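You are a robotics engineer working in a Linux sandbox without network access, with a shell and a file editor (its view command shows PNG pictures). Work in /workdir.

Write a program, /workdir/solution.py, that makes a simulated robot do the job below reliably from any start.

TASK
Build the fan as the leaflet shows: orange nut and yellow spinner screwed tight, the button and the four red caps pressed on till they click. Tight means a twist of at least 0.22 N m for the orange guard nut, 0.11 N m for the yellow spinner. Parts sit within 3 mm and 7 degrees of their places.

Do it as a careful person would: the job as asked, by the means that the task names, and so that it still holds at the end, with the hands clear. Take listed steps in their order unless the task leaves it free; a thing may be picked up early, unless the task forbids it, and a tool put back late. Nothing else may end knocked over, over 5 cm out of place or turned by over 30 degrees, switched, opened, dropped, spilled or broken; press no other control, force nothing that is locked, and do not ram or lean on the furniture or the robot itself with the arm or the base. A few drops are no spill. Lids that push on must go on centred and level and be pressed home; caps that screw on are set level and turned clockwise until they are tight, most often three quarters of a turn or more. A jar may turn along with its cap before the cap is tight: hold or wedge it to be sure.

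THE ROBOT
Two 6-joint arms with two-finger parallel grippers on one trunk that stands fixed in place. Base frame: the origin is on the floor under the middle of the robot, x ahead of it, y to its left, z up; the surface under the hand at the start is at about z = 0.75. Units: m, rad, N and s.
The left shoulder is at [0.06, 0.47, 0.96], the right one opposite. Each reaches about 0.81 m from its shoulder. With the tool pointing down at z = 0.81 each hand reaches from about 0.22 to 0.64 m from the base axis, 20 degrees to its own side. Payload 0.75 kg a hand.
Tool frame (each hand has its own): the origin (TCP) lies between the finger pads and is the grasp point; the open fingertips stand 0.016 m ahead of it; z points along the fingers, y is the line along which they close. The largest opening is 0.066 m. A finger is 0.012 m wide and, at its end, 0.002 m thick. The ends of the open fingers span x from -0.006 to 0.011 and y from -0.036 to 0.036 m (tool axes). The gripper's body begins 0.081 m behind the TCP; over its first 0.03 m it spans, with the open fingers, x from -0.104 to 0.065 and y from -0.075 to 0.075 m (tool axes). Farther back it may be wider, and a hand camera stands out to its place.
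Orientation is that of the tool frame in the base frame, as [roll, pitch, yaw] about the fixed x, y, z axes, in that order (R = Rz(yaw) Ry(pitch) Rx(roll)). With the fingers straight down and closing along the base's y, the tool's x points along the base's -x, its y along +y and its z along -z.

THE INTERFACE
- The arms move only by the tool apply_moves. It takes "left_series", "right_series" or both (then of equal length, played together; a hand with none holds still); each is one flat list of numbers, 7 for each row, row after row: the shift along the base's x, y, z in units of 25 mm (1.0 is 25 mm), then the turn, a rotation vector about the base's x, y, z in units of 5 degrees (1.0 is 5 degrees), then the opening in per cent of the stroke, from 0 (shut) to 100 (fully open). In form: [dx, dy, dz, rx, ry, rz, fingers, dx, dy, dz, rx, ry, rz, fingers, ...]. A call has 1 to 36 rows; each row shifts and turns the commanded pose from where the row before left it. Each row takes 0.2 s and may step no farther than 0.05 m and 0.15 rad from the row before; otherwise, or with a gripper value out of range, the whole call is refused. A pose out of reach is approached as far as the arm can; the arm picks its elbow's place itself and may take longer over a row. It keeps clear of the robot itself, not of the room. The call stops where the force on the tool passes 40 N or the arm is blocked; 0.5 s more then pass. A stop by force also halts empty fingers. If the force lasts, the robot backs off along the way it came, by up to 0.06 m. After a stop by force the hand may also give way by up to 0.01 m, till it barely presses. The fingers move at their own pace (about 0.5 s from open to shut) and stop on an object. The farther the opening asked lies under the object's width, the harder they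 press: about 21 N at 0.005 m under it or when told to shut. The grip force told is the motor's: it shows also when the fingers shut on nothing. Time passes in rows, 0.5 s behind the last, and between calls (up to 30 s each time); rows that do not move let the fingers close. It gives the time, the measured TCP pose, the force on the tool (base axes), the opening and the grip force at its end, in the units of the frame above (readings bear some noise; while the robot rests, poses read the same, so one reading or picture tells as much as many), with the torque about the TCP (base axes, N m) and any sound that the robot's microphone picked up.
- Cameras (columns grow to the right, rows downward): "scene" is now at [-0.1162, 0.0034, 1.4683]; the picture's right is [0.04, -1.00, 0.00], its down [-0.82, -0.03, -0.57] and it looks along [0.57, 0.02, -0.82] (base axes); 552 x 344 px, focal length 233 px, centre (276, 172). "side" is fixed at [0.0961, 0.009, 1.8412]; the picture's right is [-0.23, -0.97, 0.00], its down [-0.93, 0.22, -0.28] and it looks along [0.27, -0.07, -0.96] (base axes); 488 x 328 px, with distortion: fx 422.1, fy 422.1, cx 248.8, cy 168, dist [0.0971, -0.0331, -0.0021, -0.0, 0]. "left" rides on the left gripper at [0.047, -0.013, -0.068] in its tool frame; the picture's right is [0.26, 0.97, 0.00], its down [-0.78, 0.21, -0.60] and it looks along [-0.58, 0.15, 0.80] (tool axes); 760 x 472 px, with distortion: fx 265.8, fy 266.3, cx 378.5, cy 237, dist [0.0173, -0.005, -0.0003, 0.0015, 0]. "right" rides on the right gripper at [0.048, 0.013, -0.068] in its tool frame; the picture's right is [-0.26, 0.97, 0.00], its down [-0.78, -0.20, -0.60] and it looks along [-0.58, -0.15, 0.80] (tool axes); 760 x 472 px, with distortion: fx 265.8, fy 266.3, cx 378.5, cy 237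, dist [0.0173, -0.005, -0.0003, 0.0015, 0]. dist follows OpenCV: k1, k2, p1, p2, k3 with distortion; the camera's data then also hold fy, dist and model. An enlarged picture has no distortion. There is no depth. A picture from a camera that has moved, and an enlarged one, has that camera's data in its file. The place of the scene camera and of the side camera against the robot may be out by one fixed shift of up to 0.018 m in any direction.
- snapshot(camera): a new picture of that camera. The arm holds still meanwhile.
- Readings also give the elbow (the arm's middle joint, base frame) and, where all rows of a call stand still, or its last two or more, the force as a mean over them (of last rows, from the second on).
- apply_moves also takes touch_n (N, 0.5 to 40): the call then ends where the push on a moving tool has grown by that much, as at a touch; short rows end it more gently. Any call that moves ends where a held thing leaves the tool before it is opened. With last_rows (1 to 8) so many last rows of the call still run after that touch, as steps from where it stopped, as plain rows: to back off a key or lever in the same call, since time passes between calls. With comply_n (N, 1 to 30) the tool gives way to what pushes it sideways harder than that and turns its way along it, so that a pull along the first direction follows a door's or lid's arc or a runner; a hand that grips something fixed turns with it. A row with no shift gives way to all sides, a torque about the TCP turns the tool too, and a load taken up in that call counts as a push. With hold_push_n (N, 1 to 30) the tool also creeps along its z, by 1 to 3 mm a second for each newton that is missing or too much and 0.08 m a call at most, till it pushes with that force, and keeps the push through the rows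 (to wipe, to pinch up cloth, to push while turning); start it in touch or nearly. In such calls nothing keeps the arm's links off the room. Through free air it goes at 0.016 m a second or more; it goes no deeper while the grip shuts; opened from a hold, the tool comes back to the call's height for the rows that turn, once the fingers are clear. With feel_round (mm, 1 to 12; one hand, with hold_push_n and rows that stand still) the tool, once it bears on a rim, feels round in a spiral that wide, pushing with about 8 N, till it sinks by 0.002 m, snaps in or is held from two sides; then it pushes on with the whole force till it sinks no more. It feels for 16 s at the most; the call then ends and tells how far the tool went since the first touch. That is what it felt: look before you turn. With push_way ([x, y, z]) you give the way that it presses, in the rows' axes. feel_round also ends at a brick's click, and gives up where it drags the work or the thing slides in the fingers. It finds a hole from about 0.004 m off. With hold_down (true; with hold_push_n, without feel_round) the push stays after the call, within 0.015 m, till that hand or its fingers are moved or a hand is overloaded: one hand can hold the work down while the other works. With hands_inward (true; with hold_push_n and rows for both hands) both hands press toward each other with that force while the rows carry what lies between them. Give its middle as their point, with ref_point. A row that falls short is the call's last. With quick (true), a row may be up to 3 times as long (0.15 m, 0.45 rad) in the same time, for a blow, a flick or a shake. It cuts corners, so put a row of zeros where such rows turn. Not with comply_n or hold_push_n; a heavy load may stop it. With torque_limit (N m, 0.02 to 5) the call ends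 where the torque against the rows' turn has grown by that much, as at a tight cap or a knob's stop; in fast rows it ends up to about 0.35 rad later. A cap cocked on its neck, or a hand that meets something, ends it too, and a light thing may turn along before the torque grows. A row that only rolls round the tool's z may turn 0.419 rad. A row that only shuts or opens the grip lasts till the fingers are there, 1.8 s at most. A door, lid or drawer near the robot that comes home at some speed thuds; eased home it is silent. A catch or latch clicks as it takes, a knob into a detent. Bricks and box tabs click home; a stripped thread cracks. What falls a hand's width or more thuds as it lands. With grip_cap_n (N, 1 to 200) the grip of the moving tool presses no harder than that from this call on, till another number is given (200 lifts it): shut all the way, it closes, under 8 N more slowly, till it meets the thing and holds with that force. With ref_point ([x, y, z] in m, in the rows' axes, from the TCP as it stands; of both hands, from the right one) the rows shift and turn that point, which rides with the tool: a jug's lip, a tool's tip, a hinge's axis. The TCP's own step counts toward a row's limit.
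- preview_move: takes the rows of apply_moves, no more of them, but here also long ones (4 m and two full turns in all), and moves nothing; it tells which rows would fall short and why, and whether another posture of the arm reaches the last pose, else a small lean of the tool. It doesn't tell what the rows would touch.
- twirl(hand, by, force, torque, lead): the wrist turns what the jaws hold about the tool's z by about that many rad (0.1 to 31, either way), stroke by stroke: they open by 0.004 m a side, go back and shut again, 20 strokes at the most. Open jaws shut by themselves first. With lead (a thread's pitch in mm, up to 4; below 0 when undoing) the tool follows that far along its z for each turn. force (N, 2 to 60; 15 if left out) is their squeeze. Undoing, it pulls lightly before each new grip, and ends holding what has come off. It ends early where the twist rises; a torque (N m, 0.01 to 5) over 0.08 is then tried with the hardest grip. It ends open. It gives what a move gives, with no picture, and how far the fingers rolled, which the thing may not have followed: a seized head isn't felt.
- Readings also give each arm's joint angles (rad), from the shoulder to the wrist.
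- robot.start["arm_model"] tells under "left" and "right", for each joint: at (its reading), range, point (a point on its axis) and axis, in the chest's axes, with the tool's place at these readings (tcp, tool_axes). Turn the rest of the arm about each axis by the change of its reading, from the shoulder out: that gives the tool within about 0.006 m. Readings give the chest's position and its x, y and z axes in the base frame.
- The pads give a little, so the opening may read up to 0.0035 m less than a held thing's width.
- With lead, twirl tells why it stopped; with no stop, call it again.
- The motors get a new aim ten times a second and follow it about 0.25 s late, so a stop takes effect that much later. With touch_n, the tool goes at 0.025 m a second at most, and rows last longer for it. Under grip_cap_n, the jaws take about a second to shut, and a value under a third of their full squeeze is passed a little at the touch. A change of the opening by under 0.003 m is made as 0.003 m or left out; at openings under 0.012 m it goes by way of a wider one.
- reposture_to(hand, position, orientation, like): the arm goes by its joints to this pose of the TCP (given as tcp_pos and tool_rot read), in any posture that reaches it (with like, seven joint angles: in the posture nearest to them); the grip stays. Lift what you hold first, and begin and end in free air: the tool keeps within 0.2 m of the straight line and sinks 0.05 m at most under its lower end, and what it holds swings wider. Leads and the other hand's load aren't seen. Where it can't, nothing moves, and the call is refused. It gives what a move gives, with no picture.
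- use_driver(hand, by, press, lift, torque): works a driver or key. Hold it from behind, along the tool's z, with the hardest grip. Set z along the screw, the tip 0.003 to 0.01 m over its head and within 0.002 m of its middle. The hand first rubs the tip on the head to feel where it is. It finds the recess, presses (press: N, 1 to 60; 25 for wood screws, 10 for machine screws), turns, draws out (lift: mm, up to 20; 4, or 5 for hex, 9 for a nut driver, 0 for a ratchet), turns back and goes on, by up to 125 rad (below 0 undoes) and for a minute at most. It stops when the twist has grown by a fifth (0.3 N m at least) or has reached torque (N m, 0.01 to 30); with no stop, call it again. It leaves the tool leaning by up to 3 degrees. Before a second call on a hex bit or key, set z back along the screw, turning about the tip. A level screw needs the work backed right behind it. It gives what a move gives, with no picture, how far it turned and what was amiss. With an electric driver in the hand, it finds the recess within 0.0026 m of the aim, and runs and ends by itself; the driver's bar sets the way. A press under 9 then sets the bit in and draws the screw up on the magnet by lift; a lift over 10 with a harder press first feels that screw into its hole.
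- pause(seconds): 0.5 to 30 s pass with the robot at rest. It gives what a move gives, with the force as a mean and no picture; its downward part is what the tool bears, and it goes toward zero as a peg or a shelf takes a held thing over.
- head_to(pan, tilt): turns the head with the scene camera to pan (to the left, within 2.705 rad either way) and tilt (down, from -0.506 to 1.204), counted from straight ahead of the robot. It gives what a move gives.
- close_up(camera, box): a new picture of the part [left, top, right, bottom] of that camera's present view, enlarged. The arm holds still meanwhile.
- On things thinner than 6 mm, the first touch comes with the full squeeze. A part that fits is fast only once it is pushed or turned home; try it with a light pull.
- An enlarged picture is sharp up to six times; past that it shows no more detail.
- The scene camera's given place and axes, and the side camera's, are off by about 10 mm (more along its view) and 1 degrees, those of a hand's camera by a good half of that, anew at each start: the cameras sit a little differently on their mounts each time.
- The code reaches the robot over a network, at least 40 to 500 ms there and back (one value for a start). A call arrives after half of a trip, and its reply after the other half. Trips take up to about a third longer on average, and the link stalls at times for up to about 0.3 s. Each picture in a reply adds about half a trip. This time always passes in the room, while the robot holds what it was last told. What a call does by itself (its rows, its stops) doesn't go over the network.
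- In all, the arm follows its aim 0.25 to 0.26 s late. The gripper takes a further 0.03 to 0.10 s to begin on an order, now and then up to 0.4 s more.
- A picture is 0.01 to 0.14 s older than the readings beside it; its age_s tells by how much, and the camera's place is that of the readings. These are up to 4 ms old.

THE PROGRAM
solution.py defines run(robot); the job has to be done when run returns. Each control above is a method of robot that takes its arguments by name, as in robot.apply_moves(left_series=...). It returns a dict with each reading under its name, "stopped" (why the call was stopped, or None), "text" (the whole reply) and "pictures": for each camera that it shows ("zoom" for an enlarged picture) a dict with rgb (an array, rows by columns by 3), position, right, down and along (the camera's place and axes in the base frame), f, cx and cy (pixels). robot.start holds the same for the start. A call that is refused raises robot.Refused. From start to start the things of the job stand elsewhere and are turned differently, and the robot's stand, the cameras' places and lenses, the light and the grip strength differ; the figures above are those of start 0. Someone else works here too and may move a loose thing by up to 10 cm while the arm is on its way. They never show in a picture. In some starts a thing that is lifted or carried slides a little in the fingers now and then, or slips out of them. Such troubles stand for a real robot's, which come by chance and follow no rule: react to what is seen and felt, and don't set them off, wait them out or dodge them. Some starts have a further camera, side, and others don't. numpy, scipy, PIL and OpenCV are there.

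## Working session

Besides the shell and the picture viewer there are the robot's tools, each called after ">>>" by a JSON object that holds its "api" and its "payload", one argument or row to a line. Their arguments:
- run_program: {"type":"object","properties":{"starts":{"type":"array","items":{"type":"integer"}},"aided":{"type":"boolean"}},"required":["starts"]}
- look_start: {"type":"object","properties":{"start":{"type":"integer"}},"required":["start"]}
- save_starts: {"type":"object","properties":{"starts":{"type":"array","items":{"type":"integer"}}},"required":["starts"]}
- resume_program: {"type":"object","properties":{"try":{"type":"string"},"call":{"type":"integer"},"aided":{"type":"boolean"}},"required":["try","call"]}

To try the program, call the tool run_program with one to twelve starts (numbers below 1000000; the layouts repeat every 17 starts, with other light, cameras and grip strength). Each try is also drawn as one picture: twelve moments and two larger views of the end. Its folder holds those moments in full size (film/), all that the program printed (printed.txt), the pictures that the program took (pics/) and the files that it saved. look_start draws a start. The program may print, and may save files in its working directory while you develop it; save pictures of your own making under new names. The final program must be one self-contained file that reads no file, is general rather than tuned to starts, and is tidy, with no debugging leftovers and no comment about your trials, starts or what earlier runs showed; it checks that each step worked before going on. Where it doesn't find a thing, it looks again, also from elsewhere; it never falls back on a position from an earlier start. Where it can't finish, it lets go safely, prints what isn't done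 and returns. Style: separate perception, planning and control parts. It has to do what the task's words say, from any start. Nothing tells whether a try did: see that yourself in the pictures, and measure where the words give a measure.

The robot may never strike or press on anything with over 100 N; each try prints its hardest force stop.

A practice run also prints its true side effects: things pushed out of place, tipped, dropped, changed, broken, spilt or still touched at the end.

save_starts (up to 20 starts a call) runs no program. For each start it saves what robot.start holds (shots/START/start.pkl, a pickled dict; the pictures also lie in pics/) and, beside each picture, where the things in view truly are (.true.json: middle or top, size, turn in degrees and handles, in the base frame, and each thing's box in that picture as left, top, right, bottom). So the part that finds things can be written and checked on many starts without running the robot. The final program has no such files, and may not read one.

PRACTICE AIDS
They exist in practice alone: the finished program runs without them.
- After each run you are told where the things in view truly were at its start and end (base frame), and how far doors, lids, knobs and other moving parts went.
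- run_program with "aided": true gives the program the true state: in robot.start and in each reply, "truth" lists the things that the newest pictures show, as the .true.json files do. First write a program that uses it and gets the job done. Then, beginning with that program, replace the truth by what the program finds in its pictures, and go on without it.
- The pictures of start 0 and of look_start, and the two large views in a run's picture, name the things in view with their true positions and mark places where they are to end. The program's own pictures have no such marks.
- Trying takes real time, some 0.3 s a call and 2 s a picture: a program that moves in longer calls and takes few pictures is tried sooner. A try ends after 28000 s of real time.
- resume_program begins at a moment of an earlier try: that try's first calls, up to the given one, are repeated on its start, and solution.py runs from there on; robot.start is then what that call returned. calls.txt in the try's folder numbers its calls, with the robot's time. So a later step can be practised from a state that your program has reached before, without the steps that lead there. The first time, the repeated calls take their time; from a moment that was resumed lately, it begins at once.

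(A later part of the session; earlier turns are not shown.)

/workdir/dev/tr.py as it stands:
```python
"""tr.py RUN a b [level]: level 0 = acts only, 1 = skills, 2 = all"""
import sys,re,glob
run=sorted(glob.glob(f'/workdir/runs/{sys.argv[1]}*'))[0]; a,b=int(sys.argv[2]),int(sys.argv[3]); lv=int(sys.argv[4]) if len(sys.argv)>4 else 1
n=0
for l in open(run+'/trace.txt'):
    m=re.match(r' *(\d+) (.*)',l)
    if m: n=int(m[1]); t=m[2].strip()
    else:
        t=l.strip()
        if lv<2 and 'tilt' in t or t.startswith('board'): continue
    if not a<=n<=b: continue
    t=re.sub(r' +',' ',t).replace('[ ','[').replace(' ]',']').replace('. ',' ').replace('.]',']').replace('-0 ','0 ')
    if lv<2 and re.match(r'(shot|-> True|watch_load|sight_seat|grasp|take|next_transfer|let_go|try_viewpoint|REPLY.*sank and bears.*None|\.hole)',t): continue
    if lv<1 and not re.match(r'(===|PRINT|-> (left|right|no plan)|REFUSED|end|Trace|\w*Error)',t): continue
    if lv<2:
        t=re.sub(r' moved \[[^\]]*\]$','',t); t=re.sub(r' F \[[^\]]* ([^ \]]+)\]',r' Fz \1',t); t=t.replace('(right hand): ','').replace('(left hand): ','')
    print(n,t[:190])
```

```bash
cd /workdir; cat src/m_skills.py
```

```text
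# ======================================================================================
# Control: handling the parts
# ======================================================================================

SEATING_TURNS = np.array([0, 1, -1, 0, 2, -2]) * DEG     # how the front guard is turned from try to try
WOUND_BACK, STROKE = -2.75, 5.2     # the wrist's angle before a stroke of screwing, and the stroke
HARDEST_DRAG = 32                   # the force reading, joint friction included, at which a hold on the fan is given up
FREE_STROKES, MOST_STROKES = 7, 12   # a thread runs free for a little over six turns


@dataclass
class Load:
    """A part in a hand."""
    arm: Arm
    part: Part
    held: np.ndarray        # its pose in the tool frame
    plan: Transfer

    @property
    def kind(self):
        return self.part.kind

    @property
    def place(self):
        return self.arm.tool @ self.held

    @property
    def cloud(self):
        return apply(self.held, self.kind.cloud[::3])


class Hands(Crew):
    """The single actions of the job. Each one checks its result and raises a Setback if that is amiss."""
    load = None
    pending = None      # the step whose part is on its seat but has not yet been seen to be home
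    strokes = 0         # how many strokes of screwing it has had
    fastened = 0        # 1 once that part has been pressed or screwed on, more if it needs nothing else for sure

    def find_fan(self, shot, load=(), world=None):
        if not locate_fan(shot, world or self.world, load):
            raise Setback("the fan is not where it was")

    def find_again(self, arm, part):
        """Measures a part from close by. Tells whether it lies as it was thought to."""
        world, before = self.world, part.place
        shot = self.look(arm, around(part.kind, part.place, 20 * MM))
        if part in world.fan:
            self.find_fan(shot)
        else:
            part.place = refind(shot, world, part)
            if part.place is None:
                world.forget(part)
                raise Setback(f"the {part.kind.name} is not where it was")
        part.inspected &= is_near(part.kind, part.place, before, 30 * DEG)
        return is_near(part.kind, part.place, before, 8 * DEG)

    def inspect(self, part):
        """Looks closely at a small part that does not stand upright, to see how it rests and which end is which."""
        for _ in range(2):
            axis = part.place[:3, 2] if abs(part.place[2, 2]) < 0.5 else None
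            if self.find_again(self.bring_eye_to(part, axis), part) or tilt_of(part.place) < 1:
                break
        part.inspected = True

    def grasp(self, plan):
        """Shuts a hand on a part. If the part turns out to lie otherwise, it only notes that and gives False."""
        arm, part = self.arms[plan.side], plan.part
        self.travel(arm, backed(part.place @ plan.hold, LOOK_BACK), GRIPS[part.kind].wide)
        if not self.find_again(arm, part):
            return False
        goal = part.place @ plan.hold
        if arm.approach(goal, way=goal[:3, 2]) > 3 * MM:
            raise Setback(f"the fingers did not get round the {part.kind.name}")
        arm.shut()
        if not arm.holds(part.kind):
            raise Setback(f"the fingers shut to {arm.opening / MM:.0f} mm on the {part.kind.name}")
        return True

    def take(self, plan):
        """Lifts a part and measures how it lies in the hand."""
        if not self.grasp(plan):
            return False
        arm, part = self.arms[plan.side], plan.part
        held = inverse(arm.tool) @ part.place
        held = shifted(held, [0, inverse(plan.hold)[1, 3] - held[1, 3], 0])
        self.world.forget(part)
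        self.load = Load(arm, part, held, plan)
        self.lift_clear()
        self.watch_load()
        return True

    def lift_clear(self):
        """Raises the part in the hand straight up, off the board or out of whatever it stands in."""
        load, arm, cloud = self.load, self.load.arm, self.world.cloud()
        around_it = cloud[np.linalg.norm(cloud[:, :2] - load.place[:2, 3], axis=1) < load.kind.radius + 3 * MM]
        height = max(45 * MM, around_it[:, 2].max(initial=0) + 12 * MM - load.place[2, 3])
        top = arm.chain.drawn_in(lifted(arm.tool, min(height, 90 * MM)))
        arm.move(lifted(arm.tool, 15 * MM), 0.3)
        arm.move(top)

    def watch_load(self, *subjects):
        """Checks that the part is still in the hand and measures how it lies there."""
        load = self.load
        if not load.arm.holds(load.kind):
            raise Setback(f"the {load.kind.name} has slipped out of the fingers")
        shot = self.look(load.arm, np.vstack([around(load.kind, load.place, 8 * MM), *subjects]))
        held = held_pose(shot, load.kind, load.held, self.world.parts)
        if held is None:
            raise Setback(f"the {load.kind.name} does not show in the hand")
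        load.held, load.part.place = held, shot.tool @ held
        return shot

    def carry(self, place):
        load = self.load
        self.travel(load.arm, load.arm.chain.drawn_in(place @ inverse(load.held)), load=load.cloud)

    def let_go(self, arm, opening):
        """Opens the fingers and draws them off the part."""
        with contextlib.suppress(Setback):
            arm.ease()
        arm.open_to(opening)
        self.load = None
        arm.move(backed(arm.tool, 20 * MM), 0.3)
        arm.move(arm.chain.drawn_in(backed(arm.tool, LOOK_BACK - 20 * MM)))

    def set_down(self, spot, hold):
        """Leaves the part in the hand at a spot on the board."""
        load = self.load
        arm, part = load.arm, load.part
        self.travel(arm, arm.chain.drawn_in(lifted(spot @ hold, 35 * MM)), load=load.cloud)
        self.watch_load()
        goal = plan_lowering(arm.chain, self.world, load.kind, spot, hold, load.held)
        arm.approach(lifted(goal, 4 * MM), load.held[:3, 3])
        arm.push(2)
        part.place = settled(part.kind, load.place)
        self.let_go(arm, max(GRIPS[part.kind].wide, plan_release(self.world, part, arm.tool)))
        self.world.loose.append(part)
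        self.find_again(arm, part)

    def drag(self, plan):
        """Draws the fan along the board, taking some of its weight so that its feet slide."""
        before = plan.part.place
        if not self.grasp(plan):
            return
        arm = self.arms[plan.side]
        start = arm.tool
        goal = plan.spot @ inverse(before) @ start
        try:
            for _ in range(7):
                if arm.miss(start)[2] > -4 * MM:
                    arm.nudge(np.r_[7 * MM * UP, 0, 0, 0])
            for tool in waypoints(start, goal, int(length(arm.miss(goal)) / (15 * MM)) + 3)[1:] + [goal]:
                step = difference(lifted(tool, 4 * MM * (arm.reading("ft_force")[2] > -10)), arm.tool)
                arm.nudge(step * min(1, 25 * MM / length(step[:3])))
                if not arm.holds(plan.part.kind):
                    raise Setback("the fan has slipped out of the fingers")
                if length(arm.reading("ft_force")) > HARDEST_DRAG:
                    arm.chain.failed.append(arm.tool)
                    break
        finally:
            motion = difference(arm.tool, start) * [1, 1, 0, 0, 0, 1]
            self.world.move_fan(nudged(plan.part.place, motion) @ inverse(plan.part.place))
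        self.let_go(arm, GRIPS[plan.part.kind].wide)
        self.find_fan(self.look(arm))

    def sight_seat(self, step):
        """Measures the part in the hand, in pictures that also show its seat."""
        return self.watch_load(around(CAP, lifted(self.world.seat(step), max(0.0, step.entry - CAP.height))))

    def choose_turn(self, step):
        turn = plan_seating(self.load.arm.chain, self.world, step, self.load.held)
        if turn is None:
            raise Setback(f"the {step.kind.name} cannot be brought to its seat as it lies in the hand")
        return turn

    def hand_at_seat(self, step, turn):
        return self.world.seat(step) @ turn @ inverse(self.load.held)

    def look_at_seat(self, step, turn):
        """Measures the part in the hand and its seat in the same pictures. Gives the hand's pose for the part's home."""
        shot = self.sight_seat(step)
        if step.kind is not FRONT:      # from close by it hides the rear guard
            track_fan(shot, self.world, 4 * MM, [self.load.part])
        return self.hand_at_seat(step, turn)

    def insert(self, step, turn):
        """Lowers the part in the hand onto its seat. Tells whether it has gone on."""
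        arm, point, clicks = self.load.arm, self.load.held[:3, 3], self.link.clicks
        arm.approach(lifted(self.hand_at_seat(step, turn), step.entry + HOVER), point)
        goal, point = self.look_at_seat(step, turn), self.load.held[:3, 3]
        if angle_between(goal[:3, 2], arm.tool[:3, 2]) > 2.5 * DEG:
            arm.move(lifted(goal, step.entry + HOVER + 5 * MM), 0.3)
        arm.creep(lifted(goal, step.entry + 2 * MM), point, onward=True)
        if step.kind is REAR:
            if arm.creep(lifted(goal, -1.5 * MM), point, press=7 * MM) < 6 * MM:
                arm.shuffle(self.world.foot.place)
        elif step.kind is PROPELLER:
            arm.push(step.push, 3.0)
            if -arm.miss(goal, point)[2] > step.entry / 2:
                arm.feel_in(step.push)
        else:
            arm.feel_in(step.push)
        if self.link.clicks > clicks:
            return True
        arm.ease()
        if step.kind in SMALL:
            goal, point = self.look_at_seat(step, turn), self.load.held[:3, 3]
        miss = arm.miss(goal, point)
        return -miss[2] < (step.entry + step.rest) / 2 and length(miss[:2]) < (3 * MM if step.kind in SMALL else 8 * MM)

    def press(self, arm, step, clicks):
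        """Pushes down ever harder until there are more clicks than this."""
        for extra in (2, 6):
            if self.link.clicks == clicks:
                arm.push(step.push + extra, 2.4)

    def bring_home(self, step):
        """Puts the part in the hand on its seat, clicks it on if it clicks, and lets go."""
        load, world = self.load, self.world
        arm, clicks = load.arm, self.link.clicks
        self.carry(lifted(world.seat(step) @ self.choose_turn(step), step.over + HOVER + 22 * MM))
        if not locate_fan(self.sight_seat(step), world, [load.part]) and step.kind is not FRONT:
            raise Setback("the fan is not where it was")
        turn = self.choose_turn(step)
        for twist in turns_about_z(SEATING_TURNS if step.kind is FRONT else np.zeros(3)):
            self.carry(lifted(world.seat(step) @ turn, step.over + HOVER + 22 * MM))
            before = load.held
            if self.insert(step, turn @ twist):
                break
            if step.kind in SMALL and not is_near(step.kind, load.held, before, 10 * DEG):
                raise Setback(f"the {step.kind.name} has tipped in the fingers")
            self.lift_clear()
        else:
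            raise Setback(f"the {step.kind.name} does not go onto its seat")
        if step.clicks:
            self.press(arm, step, clicks)
        load.part.place = load.place if step.kind is PROPELLER else load.place @ inverse(turn)
        opening = plan_release(world, load.part, arm.tool)
        world.fit(load.part, step)
        self.pending, self.strokes = step, 0
        self.fastened = 2 * (not step.rest or step.clicks and self.link.clicks > clicks)
        self.let_go(arm, opening)

    def error_on_seat(self, arm, step):
        """Measures a fitted part. Gives its pose in the frame of its home, or None if it does not show there."""
        part, below = self.world.fitted[step], self.world.up_to(step)
        shot, before = self.look(arm, around(step.kind, part.place, 15 * MM)), below.foot.place
        if not locate_fan(shot, below, [part]):
            return None
        seat = below.seat(step)
        over = inverse(seat) @ below.foot.place @ inverse(before) @ part.place
        place = seated_pose(shot, below, step, seat @ pose(over[2, 3] * UP, rot_z(heading(over[:3, 0]))))
        part.place = seat @ over if place is None else place
        return None if place is None else inverse(seat) @ place

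    def height_on_seat(self, step):
        """How high over its home a fitted part sits; None if it is off its seat, and then it counts as loose again."""
        part = self.world.fitted[step]
        for eye in (self.eye_on, self.bring_eye_to):
            error = self.error_on_seat(eye(part), step)
            if error is not None and (is_seated(step, error) or self.fastened and step.rest):
                if step.kind is REAR:
                    self.world.centre_under_guard()
                return error[2, 3]
        self.world.loose += [part] * (error is not None)
        del self.world.fitted[step]
        return None

    def centre_over(self, arm, step):
        """Brings the open fingers down around a part on the shaft, with the wrist wound back."""
        goal = screwing_pose(arm.chain, step, self.world.foot.place, WOUND_BACK)
        self.travel(arm, lifted(goal, SCREW_LOOK), GRIPS[step.kind].wide)
        self.find_fan(self.look(arm, around(step.kind, self.world.fitted[step].place, 15 * MM)))
        goal = screwing_pose(arm.chain, step, self.world.foot.place, WOUND_BACK)
        if arm.approach(goal) > 3 * MM:
            raise Setback(f"the fingers did not get round the {step.kind.name}")
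        arm.ease()
        return goal

    def tighten(self, arm, step, idle):
        """One stroke in small steps, given the twist that the wrist shows when idle. Tells whether the part is tight."""
        while arm.angles[5] < WOUND_BACK + STROKE:
            arm.roll(0.03 if arm.twist > idle + 0.08 else 0.15)
            if arm.twist > idle + step.twist:
                return True
        return False

    def screw_on(self, step):
        """Runs a part down its thread in quick strokes, and then tightens it."""
        arm = min(self.arms.values(), key=lambda arm: screwing_cost(arm.chain, step, self.world.foot.place))
        goal, idles = self.centre_over(arm, step), []
        for _ in range(MOST_STROKES):
            arm.roll(0.15)
            idles.append(arm.twist)
            arm.shut()
            if not arm.holds(step.kind):
                raise Setback(f"the fingers shut to {arm.opening / MM:.0f} mm on the {step.kind.name}")
            self.strokes += 1
            if self.strokes <= FREE_STROKES:
                if not arm.spin(STROKE, step.twist / 2):
                    self.strokes = FREE_STROKES
                    arm.ease()
            elif self.tighten(arm, step, np.median(idles)):
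                self.fastened += 1
                return self.let_go(arm, GRIPS[step.kind].wide)
            arm.open_to(GRIPS[step.kind].wide)
            arm.roll(WOUND_BACK - arm.angles[5])
            miss = arm.miss(goal)
            if length(miss[:2]) > 2 * MM or abs(miss[2]) > 2.5 * MM:
                goal = self.centre_over(arm, step)
        raise Setback(f"the {step.kind.name} does not come tight")

    def push_on(self, step):
        """Presses a part on with the shut fingertips."""
        part, clicks = self.world.fitted[step], self.link.clicks
        plan = plan_push(self.chains, self.world, step)
        if not plan.part:
            raise Setback(f"the top of the {step.kind.name} cannot be reached")
        arm = self.arms[plan.side]
        self.travel(arm, arm.chain.drawn_in(lifted(self.world.seat(step) @ plan.hold, 30 * MM)), GRIPS[step.kind].wide)
        self.find_fan(self.look(arm, around(step.kind, part.place)))
        goal = self.world.seat(step) @ plan.hold
        arm.shut()
        arm.approach(lifted(goal, step.rest + 2 * MM))
        self.press(arm, step, clicks)
        self.fastened += 1 + (self.link.clicks > clicks)
        arm.move(arm.chain.drawn_in(lifted(arm.tool, 30 * MM)))
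        arm.open_to(GRIPS[step.kind].wide)
```

```bash
cd /workdir; cat src/l_crew.py src/k_arm.py
```

```text
# ======================================================================================
# Control: looking about
# ======================================================================================

HEAD_TILT = 0.96
PARKED = {"left": pose([0.28, 0.5, 1.04], facing(0)), "right": pose([0.28, -0.5, 1.04], facing(0))}
# Views of a landmark: the hand's heading against the arm's, its lean, how far short it stops, and its height.
FOOT_VIEWS = [(0, 0, 0.12, 0.99), (1.3, 0, 0.12, 0.99), (-1.3, 0, 0.12, 0.99), (0, 0.5, 0.14, 0.98)]
GUARD_VIEWS = [(0, 0.4, 0.18, 0.92), (1.3, 0, 0.1, 0.92), (2.5, 0, 0.1, 0.92), (-1.3, 0, 0.1, 0.92),
               (-2.5, 0, 0.1, 0.92)]
SWEEP_VIEWS = [(0, 0.25, 0.14, 1.0), (1.2, 0.1, 0.1, 1.0), (-1.2, 0.1, 0.1, 1.0)]


def viewpoint(chain, point, turn, tilt, short, height):
    yaw = heading(point - chain.shoulder) + turn
    return chain.drawn_in(pose(np.r_[(point - short * level(yaw))[:2], height], facing(yaw, tilt)), 15 * MM)


def around(kind, place, margin=12 * MM):
    """Points that frame a part in a picture."""
    outline = circle(kind.radius + margin, 8)
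    return apply(place, np.vstack([np.c_[outline, np.full(8, z)] for z in (-margin, kind.height + margin)]))


class Crew:
    """The arms and cameras, and what they have found out about the work place."""

    def __init__(self, robot):
        self.link = Link(robot)
        self.arms = {side: Arm(self.link, side) for side in PARKED}
        self.chains = {side: arm.chain for side, arm in self.arms.items()}
        self.scene = self.world = None

    def shoot(self, camera, lens, subjects=(), opening=None):
        """A wide view, and an enlarged one of each set of points."""
        shot = lens.shot([View(self.link.call("snapshot", camera=camera)["pictures"][camera], lens.gains)], opening)
        for points in subjects:
            box = shot.views[0].box_around(apply(inverse(shot.camera), points))
            if box[2] - box[0] < 0.8 * shot.views[0].size[0]:
                shot.views.append(View(self.link.call("close_up", camera=camera, box=box)["pictures"]["zoom"], lens.gains))
        return shot

    def look(self, arm, *subjects):
        return self.shoot(arm.side, arm.lens, subjects, arm.opening)

    def overview(self, board):
        """The whole board as the head sees it, enlarged in three tiles."""
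        tile = np.array(list(itertools.product((-0.2, 0.25), (-0.19, 0.19), (0, 0.06))))
        return self.shoot("scene", self.scene, [apply(board, tile + [0, y, 0]) for y in (0.33, -0.33, 0)])

    def travel(self, arm, target, opening=None, load=None):
        """Takes a hand through free air, while the other one keeps out of the way."""
        for other in self.arms.values():
            if other is not arm and target is not PARKED[arm.side]:
                self.park(other)
        path = plan_route(arm.chain, arm.angles, target, Obstacles(self.world), max(arm.opening, opening or 0), load,
                          1.0 if load is None else 0.7)
        if path is None:
            arm.chain.failed.append(target)
            raise Setback(f"the {arm.side} hand finds no free way")
        arm.fingers = arm.fingers if opening is None else opening
        arm.follow(path)
        arm.learn_aim()

    def park(self, arm):
        if length(arm.miss(PARKED[arm.side])) > 50 * MM:
            self.travel(arm, PARKED[arm.side])

    def try_viewpoint(self, arm, target):
        """Takes an open hand to a viewpoint, if that can be reached safely."""
        if not np.isfinite(arm.chain.strain(target)):
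            return False
        if Obstacles(self.world).room(arm.chain, target, FULL_OPENING) < 20 * MM:
            return False
        self.travel(arm, target, FULL_OPENING)
        return True

    def bring_eye_to(self, part, axis=None):
        """Takes a hand to where its camera has a part before it from close by, and gives that arm."""
        side, tool = plan_viewpoint(self.chains, self.world, part, axis)
        if side is None:
            raise Setback(f"no hand can be brought to have a close look at the {part.kind.name}")
        self.travel(self.arms[side], tool, FULL_OPENING)
        return self.arms[side]

    def eye_on(self, part):
        """An arm whose camera has a part before it from close by; one is taken there if need be."""
        for arm in self.arms.values():
            ahead = apply(inverse(arm.tool @ arm.lens.mount), middle_of(part.kind, part.place))
            if length(ahead) < 0.24 and angle_between(ahead, UP) < 50 * DEG:
                return arm
        return self.bring_eye_to(part)

    def begin(self):
        """Clears the head's view, finds the board and the large parts and learns the errors of cameras and joints."""
        for arm in self.arms.values():
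            arm.learn_aim()
            arm.fingers = FULL_OPENING
            arm.follow(arc(arm.chain, arm.angles, PARKED[arm.side], 1.0))
        for tilt in (HEAD_TILT, HEAD_TILT - 0.1, HEAD_TILT + 0.1):
            shot = self.first_look(tilt)
            if self.world:
                break
        else:
            raise Setback("the board or the fan's foot is nowhere to be seen")
        landmarks = self.world.parts
        sightings = [sight_landmark(self.scene, shot, part, self.world.without(part).loose, 6 * MM) for part in landmarks]
        for arm in self.arms.values():
            self.calibrate_arm(arm, sightings)
        self.world.loose = [part for part in self.world.loose if not self.world.is_astray(part)]

    def first_look(self, tilt):
        self.link.call("head_to", pan=0.0, tilt=tilt)
        wide = View(self.link.call("snapshot", camera="scene")["pictures"]["scene"])
        self.scene = Lens(wide.told)
        self.scene.gains = white_balance(self.scene.shot([wide]), WORK_PLACE, (0.08, 0.25))
        shot = self.shoot("scene", self.scene)
        board = find_board(shot)
        if board is not None:
            shot = self.overview(board)
            feet = search(shot, FOOT, board[:3, 3], BOARD_HALF)
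            if feet and feet[0][0] > LEAST_SCORE[FOOT]:
                self.world = World(board, Part(FOOT, feet[0][1]), [])
                find_missing(shot, self.world, (REAR, PROPELLER, FRONT), 0.3)
        return shot

    def calibrate_arm(self, arm, sightings):
        """Looks at the large parts from several postures, and at the fingers."""
        world, lens = self.world, arm.lens
        lenses = [self.scene] + [other.lens for other in self.arms.values()]
        guard = min(world.loose or [world.foot],
                    key=lambda part: length(part.place[:3, 3] - arm.chain.shoulder) + (part.kind is PROPELLER))
        views = [(world.foot, view) for view in FOOT_VIEWS] + [(guard, view) for view in GUARD_VIEWS]
        fingers = marks = 0
        for landmark, view in views:
            if not self.try_viewpoint(arm, viewpoint(arm.chain, landmark.place[:3, 3], *view)):
                continue
            if not marks:
                lens.gains = lens.gains * white_balance(self.look(arm), world.board[:3, 3], BOARD_HALF - 0.04, world.parts)
            shot = self.look(arm)
            found = [sight_fingers(lens, shot.views[0], arm.opening, fingers < 2)]
            found += [sight_landmark(lens, shot, part, [other for other in world.parts if other is not part],
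                                     80 * MM if marks < 2 else 10 * MM if marks < 4 else 5 * MM) for part in world.parts]
            fingers, marks = fingers + bool(found[0]), marks + any(found[1:])
            sightings += found
            calibrate(lenses, [sighting for sighting in sightings if sighting])
        arm.open_to(30 * MM)
        tips = self.look(arm, apply(arm.tool, level_grid(np.zeros(3), (0.03, 0.03), 0.03).reshape(-1, 3)))
        sightings.append(sight_fingers(lens, tips.views[-1], arm.opening, False))
        calibrate(lenses, [sighting for sighting in sightings if sighting])
        if marks < 3 or not fingers:
            raise Setback(f"the {arm.side} hand's camera does not show the parts and the fingers well enough")

    def survey(self):
        """Finds the board, the fan and the loose parts afresh, from the head and then from the hands."""
        world = self.world
        for arm in self.arms.values():
            self.park(arm)
        shot = self.overview(world.board)
        board = find_board(shot)
        world.board = world.board if board is None else board
        world.loose = [part for part in world.loose if still_there(shot, world, part)]
        fan_found = track_fan(shot, world, 4 * MM) or track_fan(shot, world, 130 * MM)
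        find_missing(shot, world, dict.fromkeys(missing_kinds(world)))
        for view, y in itertools.product(SWEEP_VIEWS, (-0.3, -0.1, 0.1, 0.3)):
            if fan_found and not missing_kinds(world):
                return
            arm = self.arms["left" if y > 0 else "right"]
            if self.try_viewpoint(arm, viewpoint(arm.chain, apply(world.board, [0, y, 0]), *view)):
                shot = self.look(arm)
                fan_found = fan_found or track_fan(shot, world, 130 * MM)
                find_missing(shot, world, dict.fromkeys(missing_kinds(world)))
        if not fan_found:
            raise Setback("the fan is nowhere to be seen")

# ======================================================================================
# Control: the arms
# ======================================================================================

READING_NOISE = np.repeat([0.07 * MM, 1.2e-3], 3)
JOINT_NOISE = 0.5e-3
ROW_UNITS = np.repeat([25 * MM, 5 * DEG], 3)
ROW_TIME, MOST_ROWS = 0.2, 36


class Setback(Exception):
    """Something did not go as planned; the caller may look again and retry."""


class Link:
    """Passes calls to the robot, keeps its newest readings and counts the clicks that it hears."""

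    def __init__(self, robot):
        self.robot, self.readings, self.clicks = robot, robot.start, 0

    def call(self, name, **arguments):
        try:
            reply = getattr(self.robot, name)(**arguments)
        except self.robot.Refused as refusal:
            raise Setback(f"{name} was refused: {refusal}") from None
        if "left_tcp_pos" in reply:
            self.readings = reply
        self.clicks += any(sound in str(reply.get("heard")) for sound in ("snap", "click"))
        return reply


class Arm:
    """Moves one hand. Poses given to it and by it are true ones: the readings with their errors taken out."""

    def __init__(self, link, side):
        self.link, self.side = link, side
        self.chain = Chain(link.readings, side)
        self.lens = Lens(inverse(self.read_tool()) @ View(link.readings["pictures"][side]).told, self.chain)
        self.fingers = self.opening
        self.lose_aim()

    def reading(self, name):
        return self.link.readings[f"{self.side}_{name}"]

    def read_tool(self):
        return pose(self.reading("tcp_pos"), Rotation.from_euler("xyz", self.reading("tool_rot")).as_matrix())

    def read_angles(self):
        """The joint readings, made finer by the tool's readings."""
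        coarse = self.chain.signs * np.array(self.reading("joint angles"))[Chain.MOVING]
        slope = self.chain.jacobian(coarse) / READING_NOISE[:, None]
        miss = difference(self.read_tool(), self.chain.forward(coarse)) / READING_NOISE
        return coarse + np.linalg.solve(slope.T @ slope + np.eye(6) / JOINT_NOISE ** 2, slope.T @ miss)

    @property
    def angles(self):
        return self.read_angles() + self.chain.errors

    @property
    def tool(self):
        return self.chain.forward(self.angles)

    @property
    def opening(self):
        return self.reading("opening")

    @property
    def twist(self):
        """The torque against a clockwise turn of the hand, with the wrist's friction in it."""
        return -float(self.read_tool()[:3, 2] @ self.reading("torque"))

    @property
    def drift(self):
        """How far the hand will stray outwards on its way down, until the elbow has overcome its friction."""
        torque = -self.chain.jacobian(self.angles, -self.chain.hand * UP)[:3, 2] @ self.reading("ft_force")
        return np.clip(1.5 - 1.4 * torque, 0, 3.5) * MM * level(self.angles[0])

    def lose_aim(self):
        """Falls back on an estimate of the aimed pose, which the robot has set by itself."""
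        self.lead = np.zeros(6)         # how far each joint's aim is ahead to overcome friction
        self.sag = self.chain.sag(self.angles)
        self.aim, self.aim_known = self.chain.forward(self.read_angles() + self.sag), False

    def learn_aim(self):
        """Sets the aimed pose outright, so that it is known exactly."""
        if not self.aim_known:
            with contextlib.suppress(Setback):
                self.link.call("reposture_to", hand=self.side, position=self.aim[:3, 3].tolist(),
                               orientation=Rotation.from_matrix(self.aim[:3, :3]).as_euler("xyz").tolist(),
                               like=list(self.reading("joint angles")))
                self.aim_known = True

    def play(self, steps, **options):
        percent = float(np.clip(100 * self.fingers / FULL_OPENING, 0, 100))
        series = [float(x) for step in steps for x in (*(step / ROW_UNITS), percent)]
        return self.link.call("apply_moves", **{self.side + "_series": series}, **options)

    def send(self, steps, **options):
        """Plays steps of the aimed pose, one to a row."""
        reply = self.play(steps, **options)
        for step in steps:
            self.aim = nudged(self.aim, step)
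        stopped = reply["stopped"] or ("out of reach" if "out of reach" in reply["text"] and np.any(steps) else None)
        if stopped:
            self.chain.failed.append(self.chain.forward(self.chain.solve(self.aim) + self.chain.errors - self.sag))
            self.lose_aim()
            raise Setback(f"the {self.side} arm stopped: {stopped}")

    def push(self, force, seconds=1.6, **options):
        """Goes straight down until the hand bears on something with a force."""
        self.play([np.zeros(6)] * round(seconds / ROW_TIME), hold_push_n=force, push_way=(-UP).tolist(), **options)
        self.lose_aim()

    def feel_in(self, force, radius=4 * MM):
        """Goes down onto a rim, feels round for the way in and then pushes on with a force."""
        self.push(force, 2 * ROW_TIME, feel_round=radius / MM)

    def shift_aim(self, step):
        count = int(np.ceil(max(length(step[:3]) / 0.01, length(step[3:]) / 0.05, 1e-3)))
        self.send([step / count] * count)

    def take_up(self, change, angles):
        slack = self.chain.slack(angles)
        self.lead = np.clip(self.lead + change, -slack, slack)

    def follow(self, path):
        """Runs through joint angles, one set to a row, leading each joint by its friction."""
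        for first in range(0, len(path), MOST_ROWS):
            previous, aims = self.angles, [self.chain.solve(self.aim)]
            self.sag = aims[0] - self.read_angles() - self.lead
            for angles in map(self.chain.confined, path[first:first + MOST_ROWS]):
                self.take_up(4 * (angles - previous), angles)
                self.sag = self.sag + self.chain.sag(angles) - self.chain.sag(previous)
                aims.append(angles - self.chain.errors + self.sag + self.lead)
                previous = angles
            poses = [self.chain.forward(aim) for aim in aims]
            self.send([difference(b, a) for a, b in zip(poses, poses[1:])])

    def move(self, target, speed=0.5):
        self.follow(line(self.chain, self.angles, target, speed))

    def roll_steps(self, angle):
        count = int(np.ceil(abs(angle) / 0.4))
        return [np.r_[0, 0, 0, self.aim[:3, 2] * angle / count]] * count

    def roll(self, angle):
        """Turns the last joint alone."""
        self.send(self.roll_steps(angle))

    def spin(self, angle, torque):
        """Rolls until the twist has grown by a torque. Tells whether the whole angle was made."""
        if self.play(self.roll_steps(angle), torque_limit=torque)["stopped"]:
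            self.lose_aim()
            return False
        self.aim = self.aim @ pose(rotation=rot_z(angle))
        return True

    def nudge(self, step):
        """Shifts the aimed pose by a small step, whatever the hand has reached."""
        before = self.angles
        asked = self.chain.solve(nudged(self.tool, step)) - before
        self.shift_aim(step)
        self.take_up(asked - (self.angles - before), before)

    def miss(self, target, point=np.zeros(3)):
        """How far a point that rides with the tool is from where a target pose would have it."""
        return apply(target, point) - apply(self.tool, point)

    def creep(self, target, point=np.zeros(3), way=-UP, press=10 * MM, onward=False):
        """Steps along a way to a pose, keeping a point that rides with the tool on its line.

        It ends early where the hand bears on something and has fallen behind its aim by press. Gives the distance
        that is left. Turns are kept small, since they move the point unless all joints follow. If the hand is to go
        onward from there, its drift is allowed for.
        """
        behind, trims = 0.0, 0
        while True:
            tool, miss = self.tool, self.miss(target, point) - onward * self.drift
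            here, left = apply(tool, point), miss @ way
            aside, there = miss - left * way, left < 0.8 * MM
            if there and (length(aside) < 1.2 * MM or trims == 3):
                return left
            if behind > press * (1 if way @ self.reading("ft_force") < -6 else 2):
                return left
            forward = 0.0 if there else np.clip(0.6 * left, 1.2 * MM, 4 * MM)
            turn = difference(target, tool)[3:]
            turn = np.clip(turn / 2, -0.35 * DEG, 0.35 * DEG) * (np.abs(turn) > np.array([0.7, 0.7, 0.15]) * DEG)
            turn[:2] *= left > 4 * MM
            self.nudge(np.r_[forward * way + 0.6 * aside - np.cross(turn, here - tool[:3, 3]), turn])
            behind, trims = max(0.0, behind + forward - (apply(self.tool, point) - here) @ way), trims + there

    def approach(self, target, point=np.zeros(3), way=-UP):
        """Comes to a pose along a way, the last part of it in small steps. Gives the distance that is left."""
        for distance in (36 * MM, 12 * MM):
            if self.miss(target, point) @ way > distance + 6 * MM:
                self.move(shifted(target, -distance * way))
        return self.creep(target, point, way)

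    def shuffle(self, axes, reach=6 * MM):
        """Works the aim to and fro along two level axes, so that a part that rests on an edge drops into place."""
        beats = [1, 1, -1, -1, -1, -1, 1, 1]
        self.send([np.r_[axes[:3, k] * beat * reach / 2, 0, 0, 0] for k in (0, 1, 0) for beat in beats])

    def ease(self):
        """Takes the push and the lead off the joints, so that the hand rests where it is."""
        if self.aim_known:
            self.lead = np.zeros(6)
            self.shift_aim(difference(self.chain.forward(self.read_angles() + self.sag), self.aim))
        else:
            self.lose_aim()
            self.learn_aim()

    def open_to(self, opening):
        self.fingers = opening
        self.send([np.zeros(6)] * 2)

    def shut(self):
        self.open_to(0.0)

    def holds(self, kind):
        return -5 * MM < self.opening - GRIPS[kind].width < 3 * MM and self.opening > 1 * MM
```

```bash
cd /workdir; python dev/tr.py 060_start18 180 460 1 | cut -c1-220 | head -150
```

```text
181 creep left -0.2 miss [2.3 -0.9 0.2] turn [0.2 -0.1 0.4] Fz 1.8
182 REPLY 2 it sank and bears again, or is held from two sides; snap
182 push 14 0.4 {'feel_round': 4.0} moved [2.6 -0.5 -9.1 -0.4 -0.5 0.4] Fz 2.1 ['[-0.0002, 0.0006, -0.001]']
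186 === act 4 cpu 197 wall 919
186 height_on_seat button
188  0.84/517 foot [446 71.6 757.5] tilt 0.2 yaw 40.2 err [-2.8 -0.4 0.6] tilt 0
188  0.93/328 button [522.4 136.9 780.1] tilt 1.9 yaw 41.1 err [-1.5 -0.3 0.6] tilt 0
188 -> 0.0005
188 === act 5 cpu 197 wall 920
188 -> left rear guard [546.6 460.1 756.7] tilt 0.1 yaw 0.1 err [-3.3 0 -0.9] tilt 0 yaw -90.0 tilt 0 cost 0.0 step 1
190  0.83/234 rear guard [546.8 460.5 756.9] tilt 0.3 yaw 0.2 err [-3.1 0.4 -0.7] tilt 0 yaw -90.0
190  0.83/234 rear guard [546.8 460.5 756.9] tilt 0.3 yaw 0.2 err [-3.1 0.4 -0.7] tilt 0 yaw -90.0
199 creep left -4.5 miss [2.4 0.1 4.5] turn [0.3 -0.7 0.1] Fz 3.5
200 shut 4.2
203  0.86/200 rear guard [538.6 464.5 789.9] tilt 7.8 yaw -3.1 err [-2.4 0.4 0] tilt 7 yaw -94.0
203 -> held [6 -79.1 53] [0.8 -7.5 -56.8] o 3.4
203 bring_home rear guard
205  0.90/208 rear guard [445.8 73.9 946.6] tilt 0.8 yaw -49.8 err [-1.2 -0.4 0] tilt 1 yaw -140.0
205 -> held [6 -78.8 53.8] [0.7 -7.9 -56.7] o 3.4
205 ->
205  0.81/88 foot [446.3 71.7 756.8] tilt 0.3 yaw 40.2 err [-2.3 0.1 -0.3] tilt 0
206 insert rear guard [0 0 0]
217 creep left -4.2 miss [0.7 -1.3 4.2] turn [0.1 -0.2 0.2] Fz -1.9
218  0.86/196 rear guard [445.8 73.6 876.3] tilt 0.2 yaw -49.9 err [-1.1 -1.4 -0.3] tilt 0 yaw -140.0
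218 -> held [6 -78.6 54] [0.8 -8.2 -56.7] o 3.4
218 ->
218  0.66/44 foot [446.5 71.4 757] tilt 0.3 yaw 40.4 err [-2.2 -0.2 -0] tilt 0
220 creep left 0.7 miss [0.5 -0.9 -0.7] turn [0 0.1 0.1] Fz 1.8
229 creep left 0.8 miss [-0.6 -0.4 -0.8] turn [0.1 0.4 -0.1] Fz 7.5
235 === act 6 cpu 199 wall 956
235 height_on_seat rear guard
236  0.65/79 foot [446.1 71.8 757.7] tilt 0.4 yaw 40.1 err [-2.4 0.2 0.5] tilt 0
236  0.87/245 rear guard [446.2 72 851.9] tilt 0.3 yaw 40.6 err [-1.7 -0.9 -0.7] tilt 0 yaw -139.0
236 -> -0.0008
236 === act 7 cpu 199 wall 957
236 -> right nut [455.8 -94.9 756.7] tilt 0.3 yaw 74.1 err [-3.2 0.1 -0.2] tilt 0 tilt -28 cost 2.4 step 2
240 .s 0.69/503 nut [455.7 -94.4 755.6] tilt 0.1 yaw 0.0 err [-3.3 0.6 -1.3] tilt 0
240  0.67/490 nut [455.7 -94.3 755.3] tilt 0.4 yaw 71.7 err [-3.3 0.6 -1.6] tilt 0
245 creep left 0.4 miss [0.4 0.3 -0.4] turn [0.2 -0.1 -0.4] Fz 3.9
246 shut 46.4
250  0.64/482 nut [452.5 -94.8 801] tilt 0.6 yaw 74.9 err [-3.5 1.3 -1] tilt 0
250  0.64/476 nut [452.5 -94.8 801] tilt 0.7 yaw 70.6 err [-3.5 1.3 -1] tilt 0
250  0.64/480 nut [452.5 -94.8 800.9] tilt 1.0 yaw 74.3 err [-3.5 1.3 -1] tilt 0
250  0.51/378 nut [452.7 -93.3 802.9] tilt 11.9 yaw 73.3 err [-3.2 1.2 0.8] tilt 0
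250 -> held [-1.6 -0.2 21.2] [27.2 -0.4 -50.4] o 46.4
250 bring_home nut
255  0.59/436 nut [447.4 73.2 941.5] tilt 0.2 yaw 26.1 err [-2.7 1.1 -1.4] tilt 1
255  0.35/257 nut [445.9 71 962.4] tilt 16.0 yaw 26.1 err [-5.5 -2.3 19.2] tilt 1
255  0.58/433 nut [447.3 73.1 941.5] tilt 0.7 yaw 25.4 err [-2.7 1.1 -1.4] tilt 1
255  0.58/431 nut [447.4 73.2 941.5] tilt 0.7 yaw 25.3 err [-2.7 1.1 -1.5] tilt 1
255 -> held [-1.6 -0.1 25.3] [26.9 -0.6 -50.6] o 45.4
255 ->
255  0.93/411 rear guard [445.8 73.2 852.4] tilt 0.2 yaw 40.4 err [-2.3 0.3 -0.2] tilt 0 yaw -139.0
256 insert nut [0 0 0]
264 creep left -0.7 miss [-0.4 0.3 0.7] turn [0.2 0.1 0.3] Fz 1.7
266  0.59/436 nut [446.2 73.8 881.5] tilt 1.7 yaw 30.6 err [-2.7 1 -1.4] tilt 2
266  0.58/433 nut [446.2 73.8 881.5] tilt 1.8 yaw 29.0 err [-2.7 1 -1.4] tilt 2
266  0.58/430 nut [446.2 73.8 881.6] tilt 2.2 yaw 30.9 err [-2.7 1 -1.4] tilt 2
266  0.58/435 nut [446.2 73.9 881.5] tilt 1.3 yaw 30.3 err [-2.7 1 -1.5] tilt 2
266 -> held [-1.8 -0.1 25.4] [28 -1 -50] o 45.4
266 ->
266  0.93/391 rear guard [445.7 73.5 852.4] tilt 0.2 yaw 40.4 err [-2.3 0.6 -0.2] tilt 0 yaw -139.0
266  0.93/395 rear guard [445.7 73.5 852.4] tilt 0.2 yaw 40.4 err [-2.3 0.6 -0.2] tilt 0 yaw -139.0
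270 creep left -1.2 miss [0.7 0.7 1.2] turn [1.3 -0.5 -0.3] Fz 2.8
271 push 4.0 0.4 {'feel_round': 4.0} moved [-10.1 -1.1 -11.3 1.7 -1.1 0.9] Fz 2.9 ['[-0.0101, -0.0008, 0.0]']
274  0.61/404 nut [434.5 73.4 860] tilt 0.6 yaw 31.5 err [-2.5 0.4 -0.9] tilt 0
274  0.35/239 nut [434.1 70.5 867.8] tilt 6.6 yaw 34.6 err [-3.2 -1.8 6.8] tilt 0
274  0.55/355 nut [433.7 72.3 861.9] tilt 12.5 yaw 31.2 err [-2.3 0.3 0.7] tilt 0
274  0.45/288 nut [435.8 74.5 862.5] tilt 15.0 yaw 30.6 err [-2.5 0.2 1.3] tilt 0
274 -> held [-1.9 -0.1 25.2] [28.8 -0.8 -49.5] o 45.4
274 ->
274  0.09/45 rear guard [441.3 71.6 854.7] tilt 0.2 yaw 42.2 err [4.4 -0.4 2.1] tilt 0 yaw -129.0
274 -> False
277 insert nut [0 0 0]
278 REPLY 2 the force on the tool passed its limit at 40 N (the readings are from after the stop); None
278 PRINT Setback: the right arm stopped: stopped in row 2 the force on the tool passed its limit at 40 N (the readings are from after the stop); the commanded pose is now the measured one.
278 recover
281 === act 8 cpu 203 wall 1004
281 put_back
281 set_down [495 -95 757] [-9 -2.4 19.8]
286  0.64/474 nut [493.4 -92.4 789.3] tilt 2.9 yaw 90.0 err [-3.7 0.9 -0.7] tilt 3
286  0.63/467 nut [493.4 -92.4 789.3] tilt 3.0 yaw 88.0 err [-3.7 0.9 -0.7] tilt 3
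286  0.63/468 nut [493.4 -92.5 789.3] tilt 3.4 yaw 89.3 err [-3.7 0.9 -0.7] tilt 3
286  0.63/471 nut [493.4 -92.3 789.3] tilt 2.6 yaw 89.5 err [-3.7 0.9 -0.7] tilt 3
286 -> held [-2 -0.2 25.3] [29.3 -0.7 -49.2] o 45.4
290 creep left 0.3 miss [-0.2 0.4 -0.3] turn [0.1 -0.5 -0.1] Fz 2.8
291 push 2 {} moved [1.2 0.4 -5.5 0.3 -0.2 0] Fz 6.2 []
297 .s 0.69/497 nut [495.5 -94.3 755.7] tilt 0.0 yaw -0.0 err [-3.5 0.7 -1.3] tilt 0
297  0.69/498 nut [495.3 -94 754.9] tilt 1.0 yaw 88.9 err [-3.6 0.9 -2.1] tilt 0
297 === act 9 cpu 205 wall 1024
297 survey
302  0.96/669 propeller [416.9 315 756.8] tilt 0.1 yaw -1.9 err [-3.1 -0.1 -0.2] tilt 0
302  1.00/62 spinner [343.6 -162.5 750.5] tilt 0.2 yaw -0.1 err [0.5 -2.4 -7] tilt 0
302  0.95/69 cap [315.5 -49 750.5] tilt 2.5 yaw 0.0 err [-3.2 -0.7 1.5] tilt 90
302  1.00/40 cap [414.5 -171.9 757.3] tilt 0.1 yaw -0.0 err [-3.5 -1 0.3] tilt 0
302  1.00/53 cap [374.4 -98.9 757.3] tilt 0.4 yaw -0.0 err [-3.5 -0.9 0.3] tilt 0
302  1.00/40 cap [470.1 -284.8 750.5] tilt 0.1 yaw -0.0 err [-3.9 -0.8 0.5] tilt 0
302  0.59/314 front guard [596.4 -235.3 755.9] tilt 3.1 yaw -45.4 err [-3.9 -0.6 0.8] tilt 3 yaw -135.0
302  0.89/168 nut [496.6 -95.7 756.6] tilt 0.3 yaw 90.0 err [-2.4 -0.7 -0.3] tilt 0
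302  0.05/47 rear guard [446.7 72.8 852.1] tilt 0.1 yaw 40.6 err [28.8 -1.2 -2.5] tilt 4 yaw 156.0
302  0.07/73 rear guard [445.2 75.1 851.9] tilt 0.2 yaw 53.3 err [27.2 1.2 -2.7] tilt 4 yaw 156.0
302  0.86/844 rear guard [416.8 71.9 852.8] tilt 3.7 yaw 65.8 err [-1.6 -0.4 -1.9] tilt 4 yaw 156.0
302 -> None
302 -> left foot [418.3 65.9 758] tilt 3.7 yaw 65.8 err [-18.9 36.5 -0.7] tilt 0 tilt 8 cost 0.1 to [445.8 71.7 756.9]
302 drag left foot [418.3 65.9 758] tilt 3.7 yaw 65.8 err [-18.9 36.5 -0.7] tilt 0 tilt 8 cost 0.1 to [445.8 71.7 756.9]
304  0.97/287 rear guard [417.2 71.1 854.5] tilt 4.2 yaw 65.7 err [-1.1 -0.9 -0.2] tilt 4 yaw 156.0
304  0.88/257 rear guard [417.2 71.2 854.5] tilt 4.5 yaw 66.9 err [-1.1 -0.7 -0.2] tilt 4 yaw 156.0
313 creep left -2.8 miss [-0.6 -1.8 3] turn [-0.1 -0.2 -0.5] Fz 1
314 shut 26.6
329  0.77/235 rear guard [445.3 73.8 854.5] tilt 4.0 yaw 35.2 err [-1.2 -1.3 -0.1] tilt 4 yaw 132.0
329  0.95/281 rear guard [445.3 74 854.6] tilt 4.4 yaw 41.8 err [-1.1 -1 -0.1] tilt 4 yaw 132.0
329 === act 10 cpu 208 wall 1048
329 -> right nut [495.5 -94.3 755.7] tilt 0.0 yaw 90.1 err [-3.5 0.7 -1.3] tilt 0 tilt -33 cost 17.0 step 2
333 .s 0.59/422 nut [496.3 -93.7 755.8] tilt 0.1 yaw 0.0 err [-2.7 1.3 -1.1] tilt 0
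333  0.63/460 nut [496.7 -93.2 755.6] tilt 2.7 yaw 89.2 err [-2.5 1.6 -1.4] tilt 0
339 creep left 0.6 miss [-0.1 0 -0.7] turn [-0.2 0.3 0] Fz 4.1
340 shut 46.7
344  0.60/448 nut [494.2 -92.1 801.6] tilt 0.4 yaw 90.8 err [-2.8 1 -0.4] tilt 0
344  0.56/419 nut [494.2 -92 801.4] tilt 0.8 yaw 86.7 err [-2.8 1 -0.5] tilt 0
344  0.60/451 nut [494.2 -92.1 801.6] tilt 0.6 yaw 90.4 err [-2.8 0.9 -0.3] tilt 0
344  0.61/455 nut [494.3 -92 801.6] tilt 0.7 yaw 90.8 err [-2.8 0.9 -0.3] tilt 0
344 -> held [-2.6 -0.1 21.3] [31.1 -0.4 -48.1] o 46.7
344 bring_home nut
349  0.63/473 nut [441.6 69.7 949.6] tilt 3.8 yaw 67.2 err [-2.3 0.1 -1.4] tilt 4
349  0.64/477 nut [441.7 69.7 949.6] tilt 3.5 yaw 66.2 err [-2.3 0.1 -1.4] tilt 4
349  0.63/473 nut [441.6 69.7 949.6] tilt 4.0 yaw 67.1 err [-2.3 0.1 -1.3] tilt 4
349  0.64/474 nut [441.6 69.7 949.6] tilt 3.5 yaw 67.3 err [-2.3 0.1 -1.4] tilt 4
349 -> held [-2.5 -0.2 21.4] [30.4 -0.5 -48.6] o 46.7
349 ->
349  0.85/369 rear guard [444.7 74.7 853.5] tilt 1.4 yaw 41.0 err [-2.2 -1.7 -1.1] tilt 4 yaw 132.0
352 insert nut [0 0 0]
358 creep left -2.1 miss [0.4 1 2.1] turn [-0.2 0 0.2] Fz -1.1
360  0.59/443 nut [444.4 74.8 880.4] tilt 2.4 yaw 116.0 err [-2.5 1.1 -1.5] tilt 2
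360  0.59/443 nut [444.4 74.8 880.4] tilt 2.5 yaw 111.0 err [-2.5 1.1 -1.5] tilt 2
360  0.59/444 nut [444.4 74.8 880.5] tilt 2.9 yaw 116.2 err [-2.5 1.1 -1.4] tilt 2
360  0.59/437 nut [444.4 74.9 880.4] tilt 2.0 yaw 116.2 err [-2.5 1.1 -1.5] tilt 2
360 -> held [-2.5 -0.2 21.8] [31.4 -0.4 -47.9] o 46.6
360 ->
360  0.87/381 rear guard [444.2 75.9 854.3] tilt 4.3 yaw 41.4 err [-2.4 0.9 -0.4] tilt 4 yaw 132.0
368 creep left -0.4 miss [1.2 0.6 0.4] turn [-1.1 0.9 -0.1] Fz 1.5
369 push 4.0 0.4 {'feel_round': 4.0} moved [2.7 5 -10.9 1.2 -0.7 -0.1] Fz 8 ['[0.0007, 0.0025, -0.0056]']
372  0.85/489 nut [445.4 76.9 864.3] tilt 23.4 yaw 119.2 err [-2.5 0.7 -2.2] tilt 24
372 -> held [-5.6 0 18] [46.7 -0.8 -33.2] o 46.1
372 ->
372  0.68/304 rear guard [445.3 77.1 854.2] tilt 1.5 yaw 42.4 err [-3.6 -1.2 -1.4] tilt 5 yaw 132.0
376 === act 11 cpu 212 wall 1106
376 height_on_seat nut
378  0.92/579 rear guard [444 76.1 854.4] tilt 3.5 yaw 42.2 err [-2.7 -0.2 -0.3] tilt 4 yaw 132.0
378  0.82/490 nut [444.1 73.9 859.1] tilt 0.7 yaw 38.4 err [-2.9 1 -1.8] tilt 0
378 -> 0.0015
```

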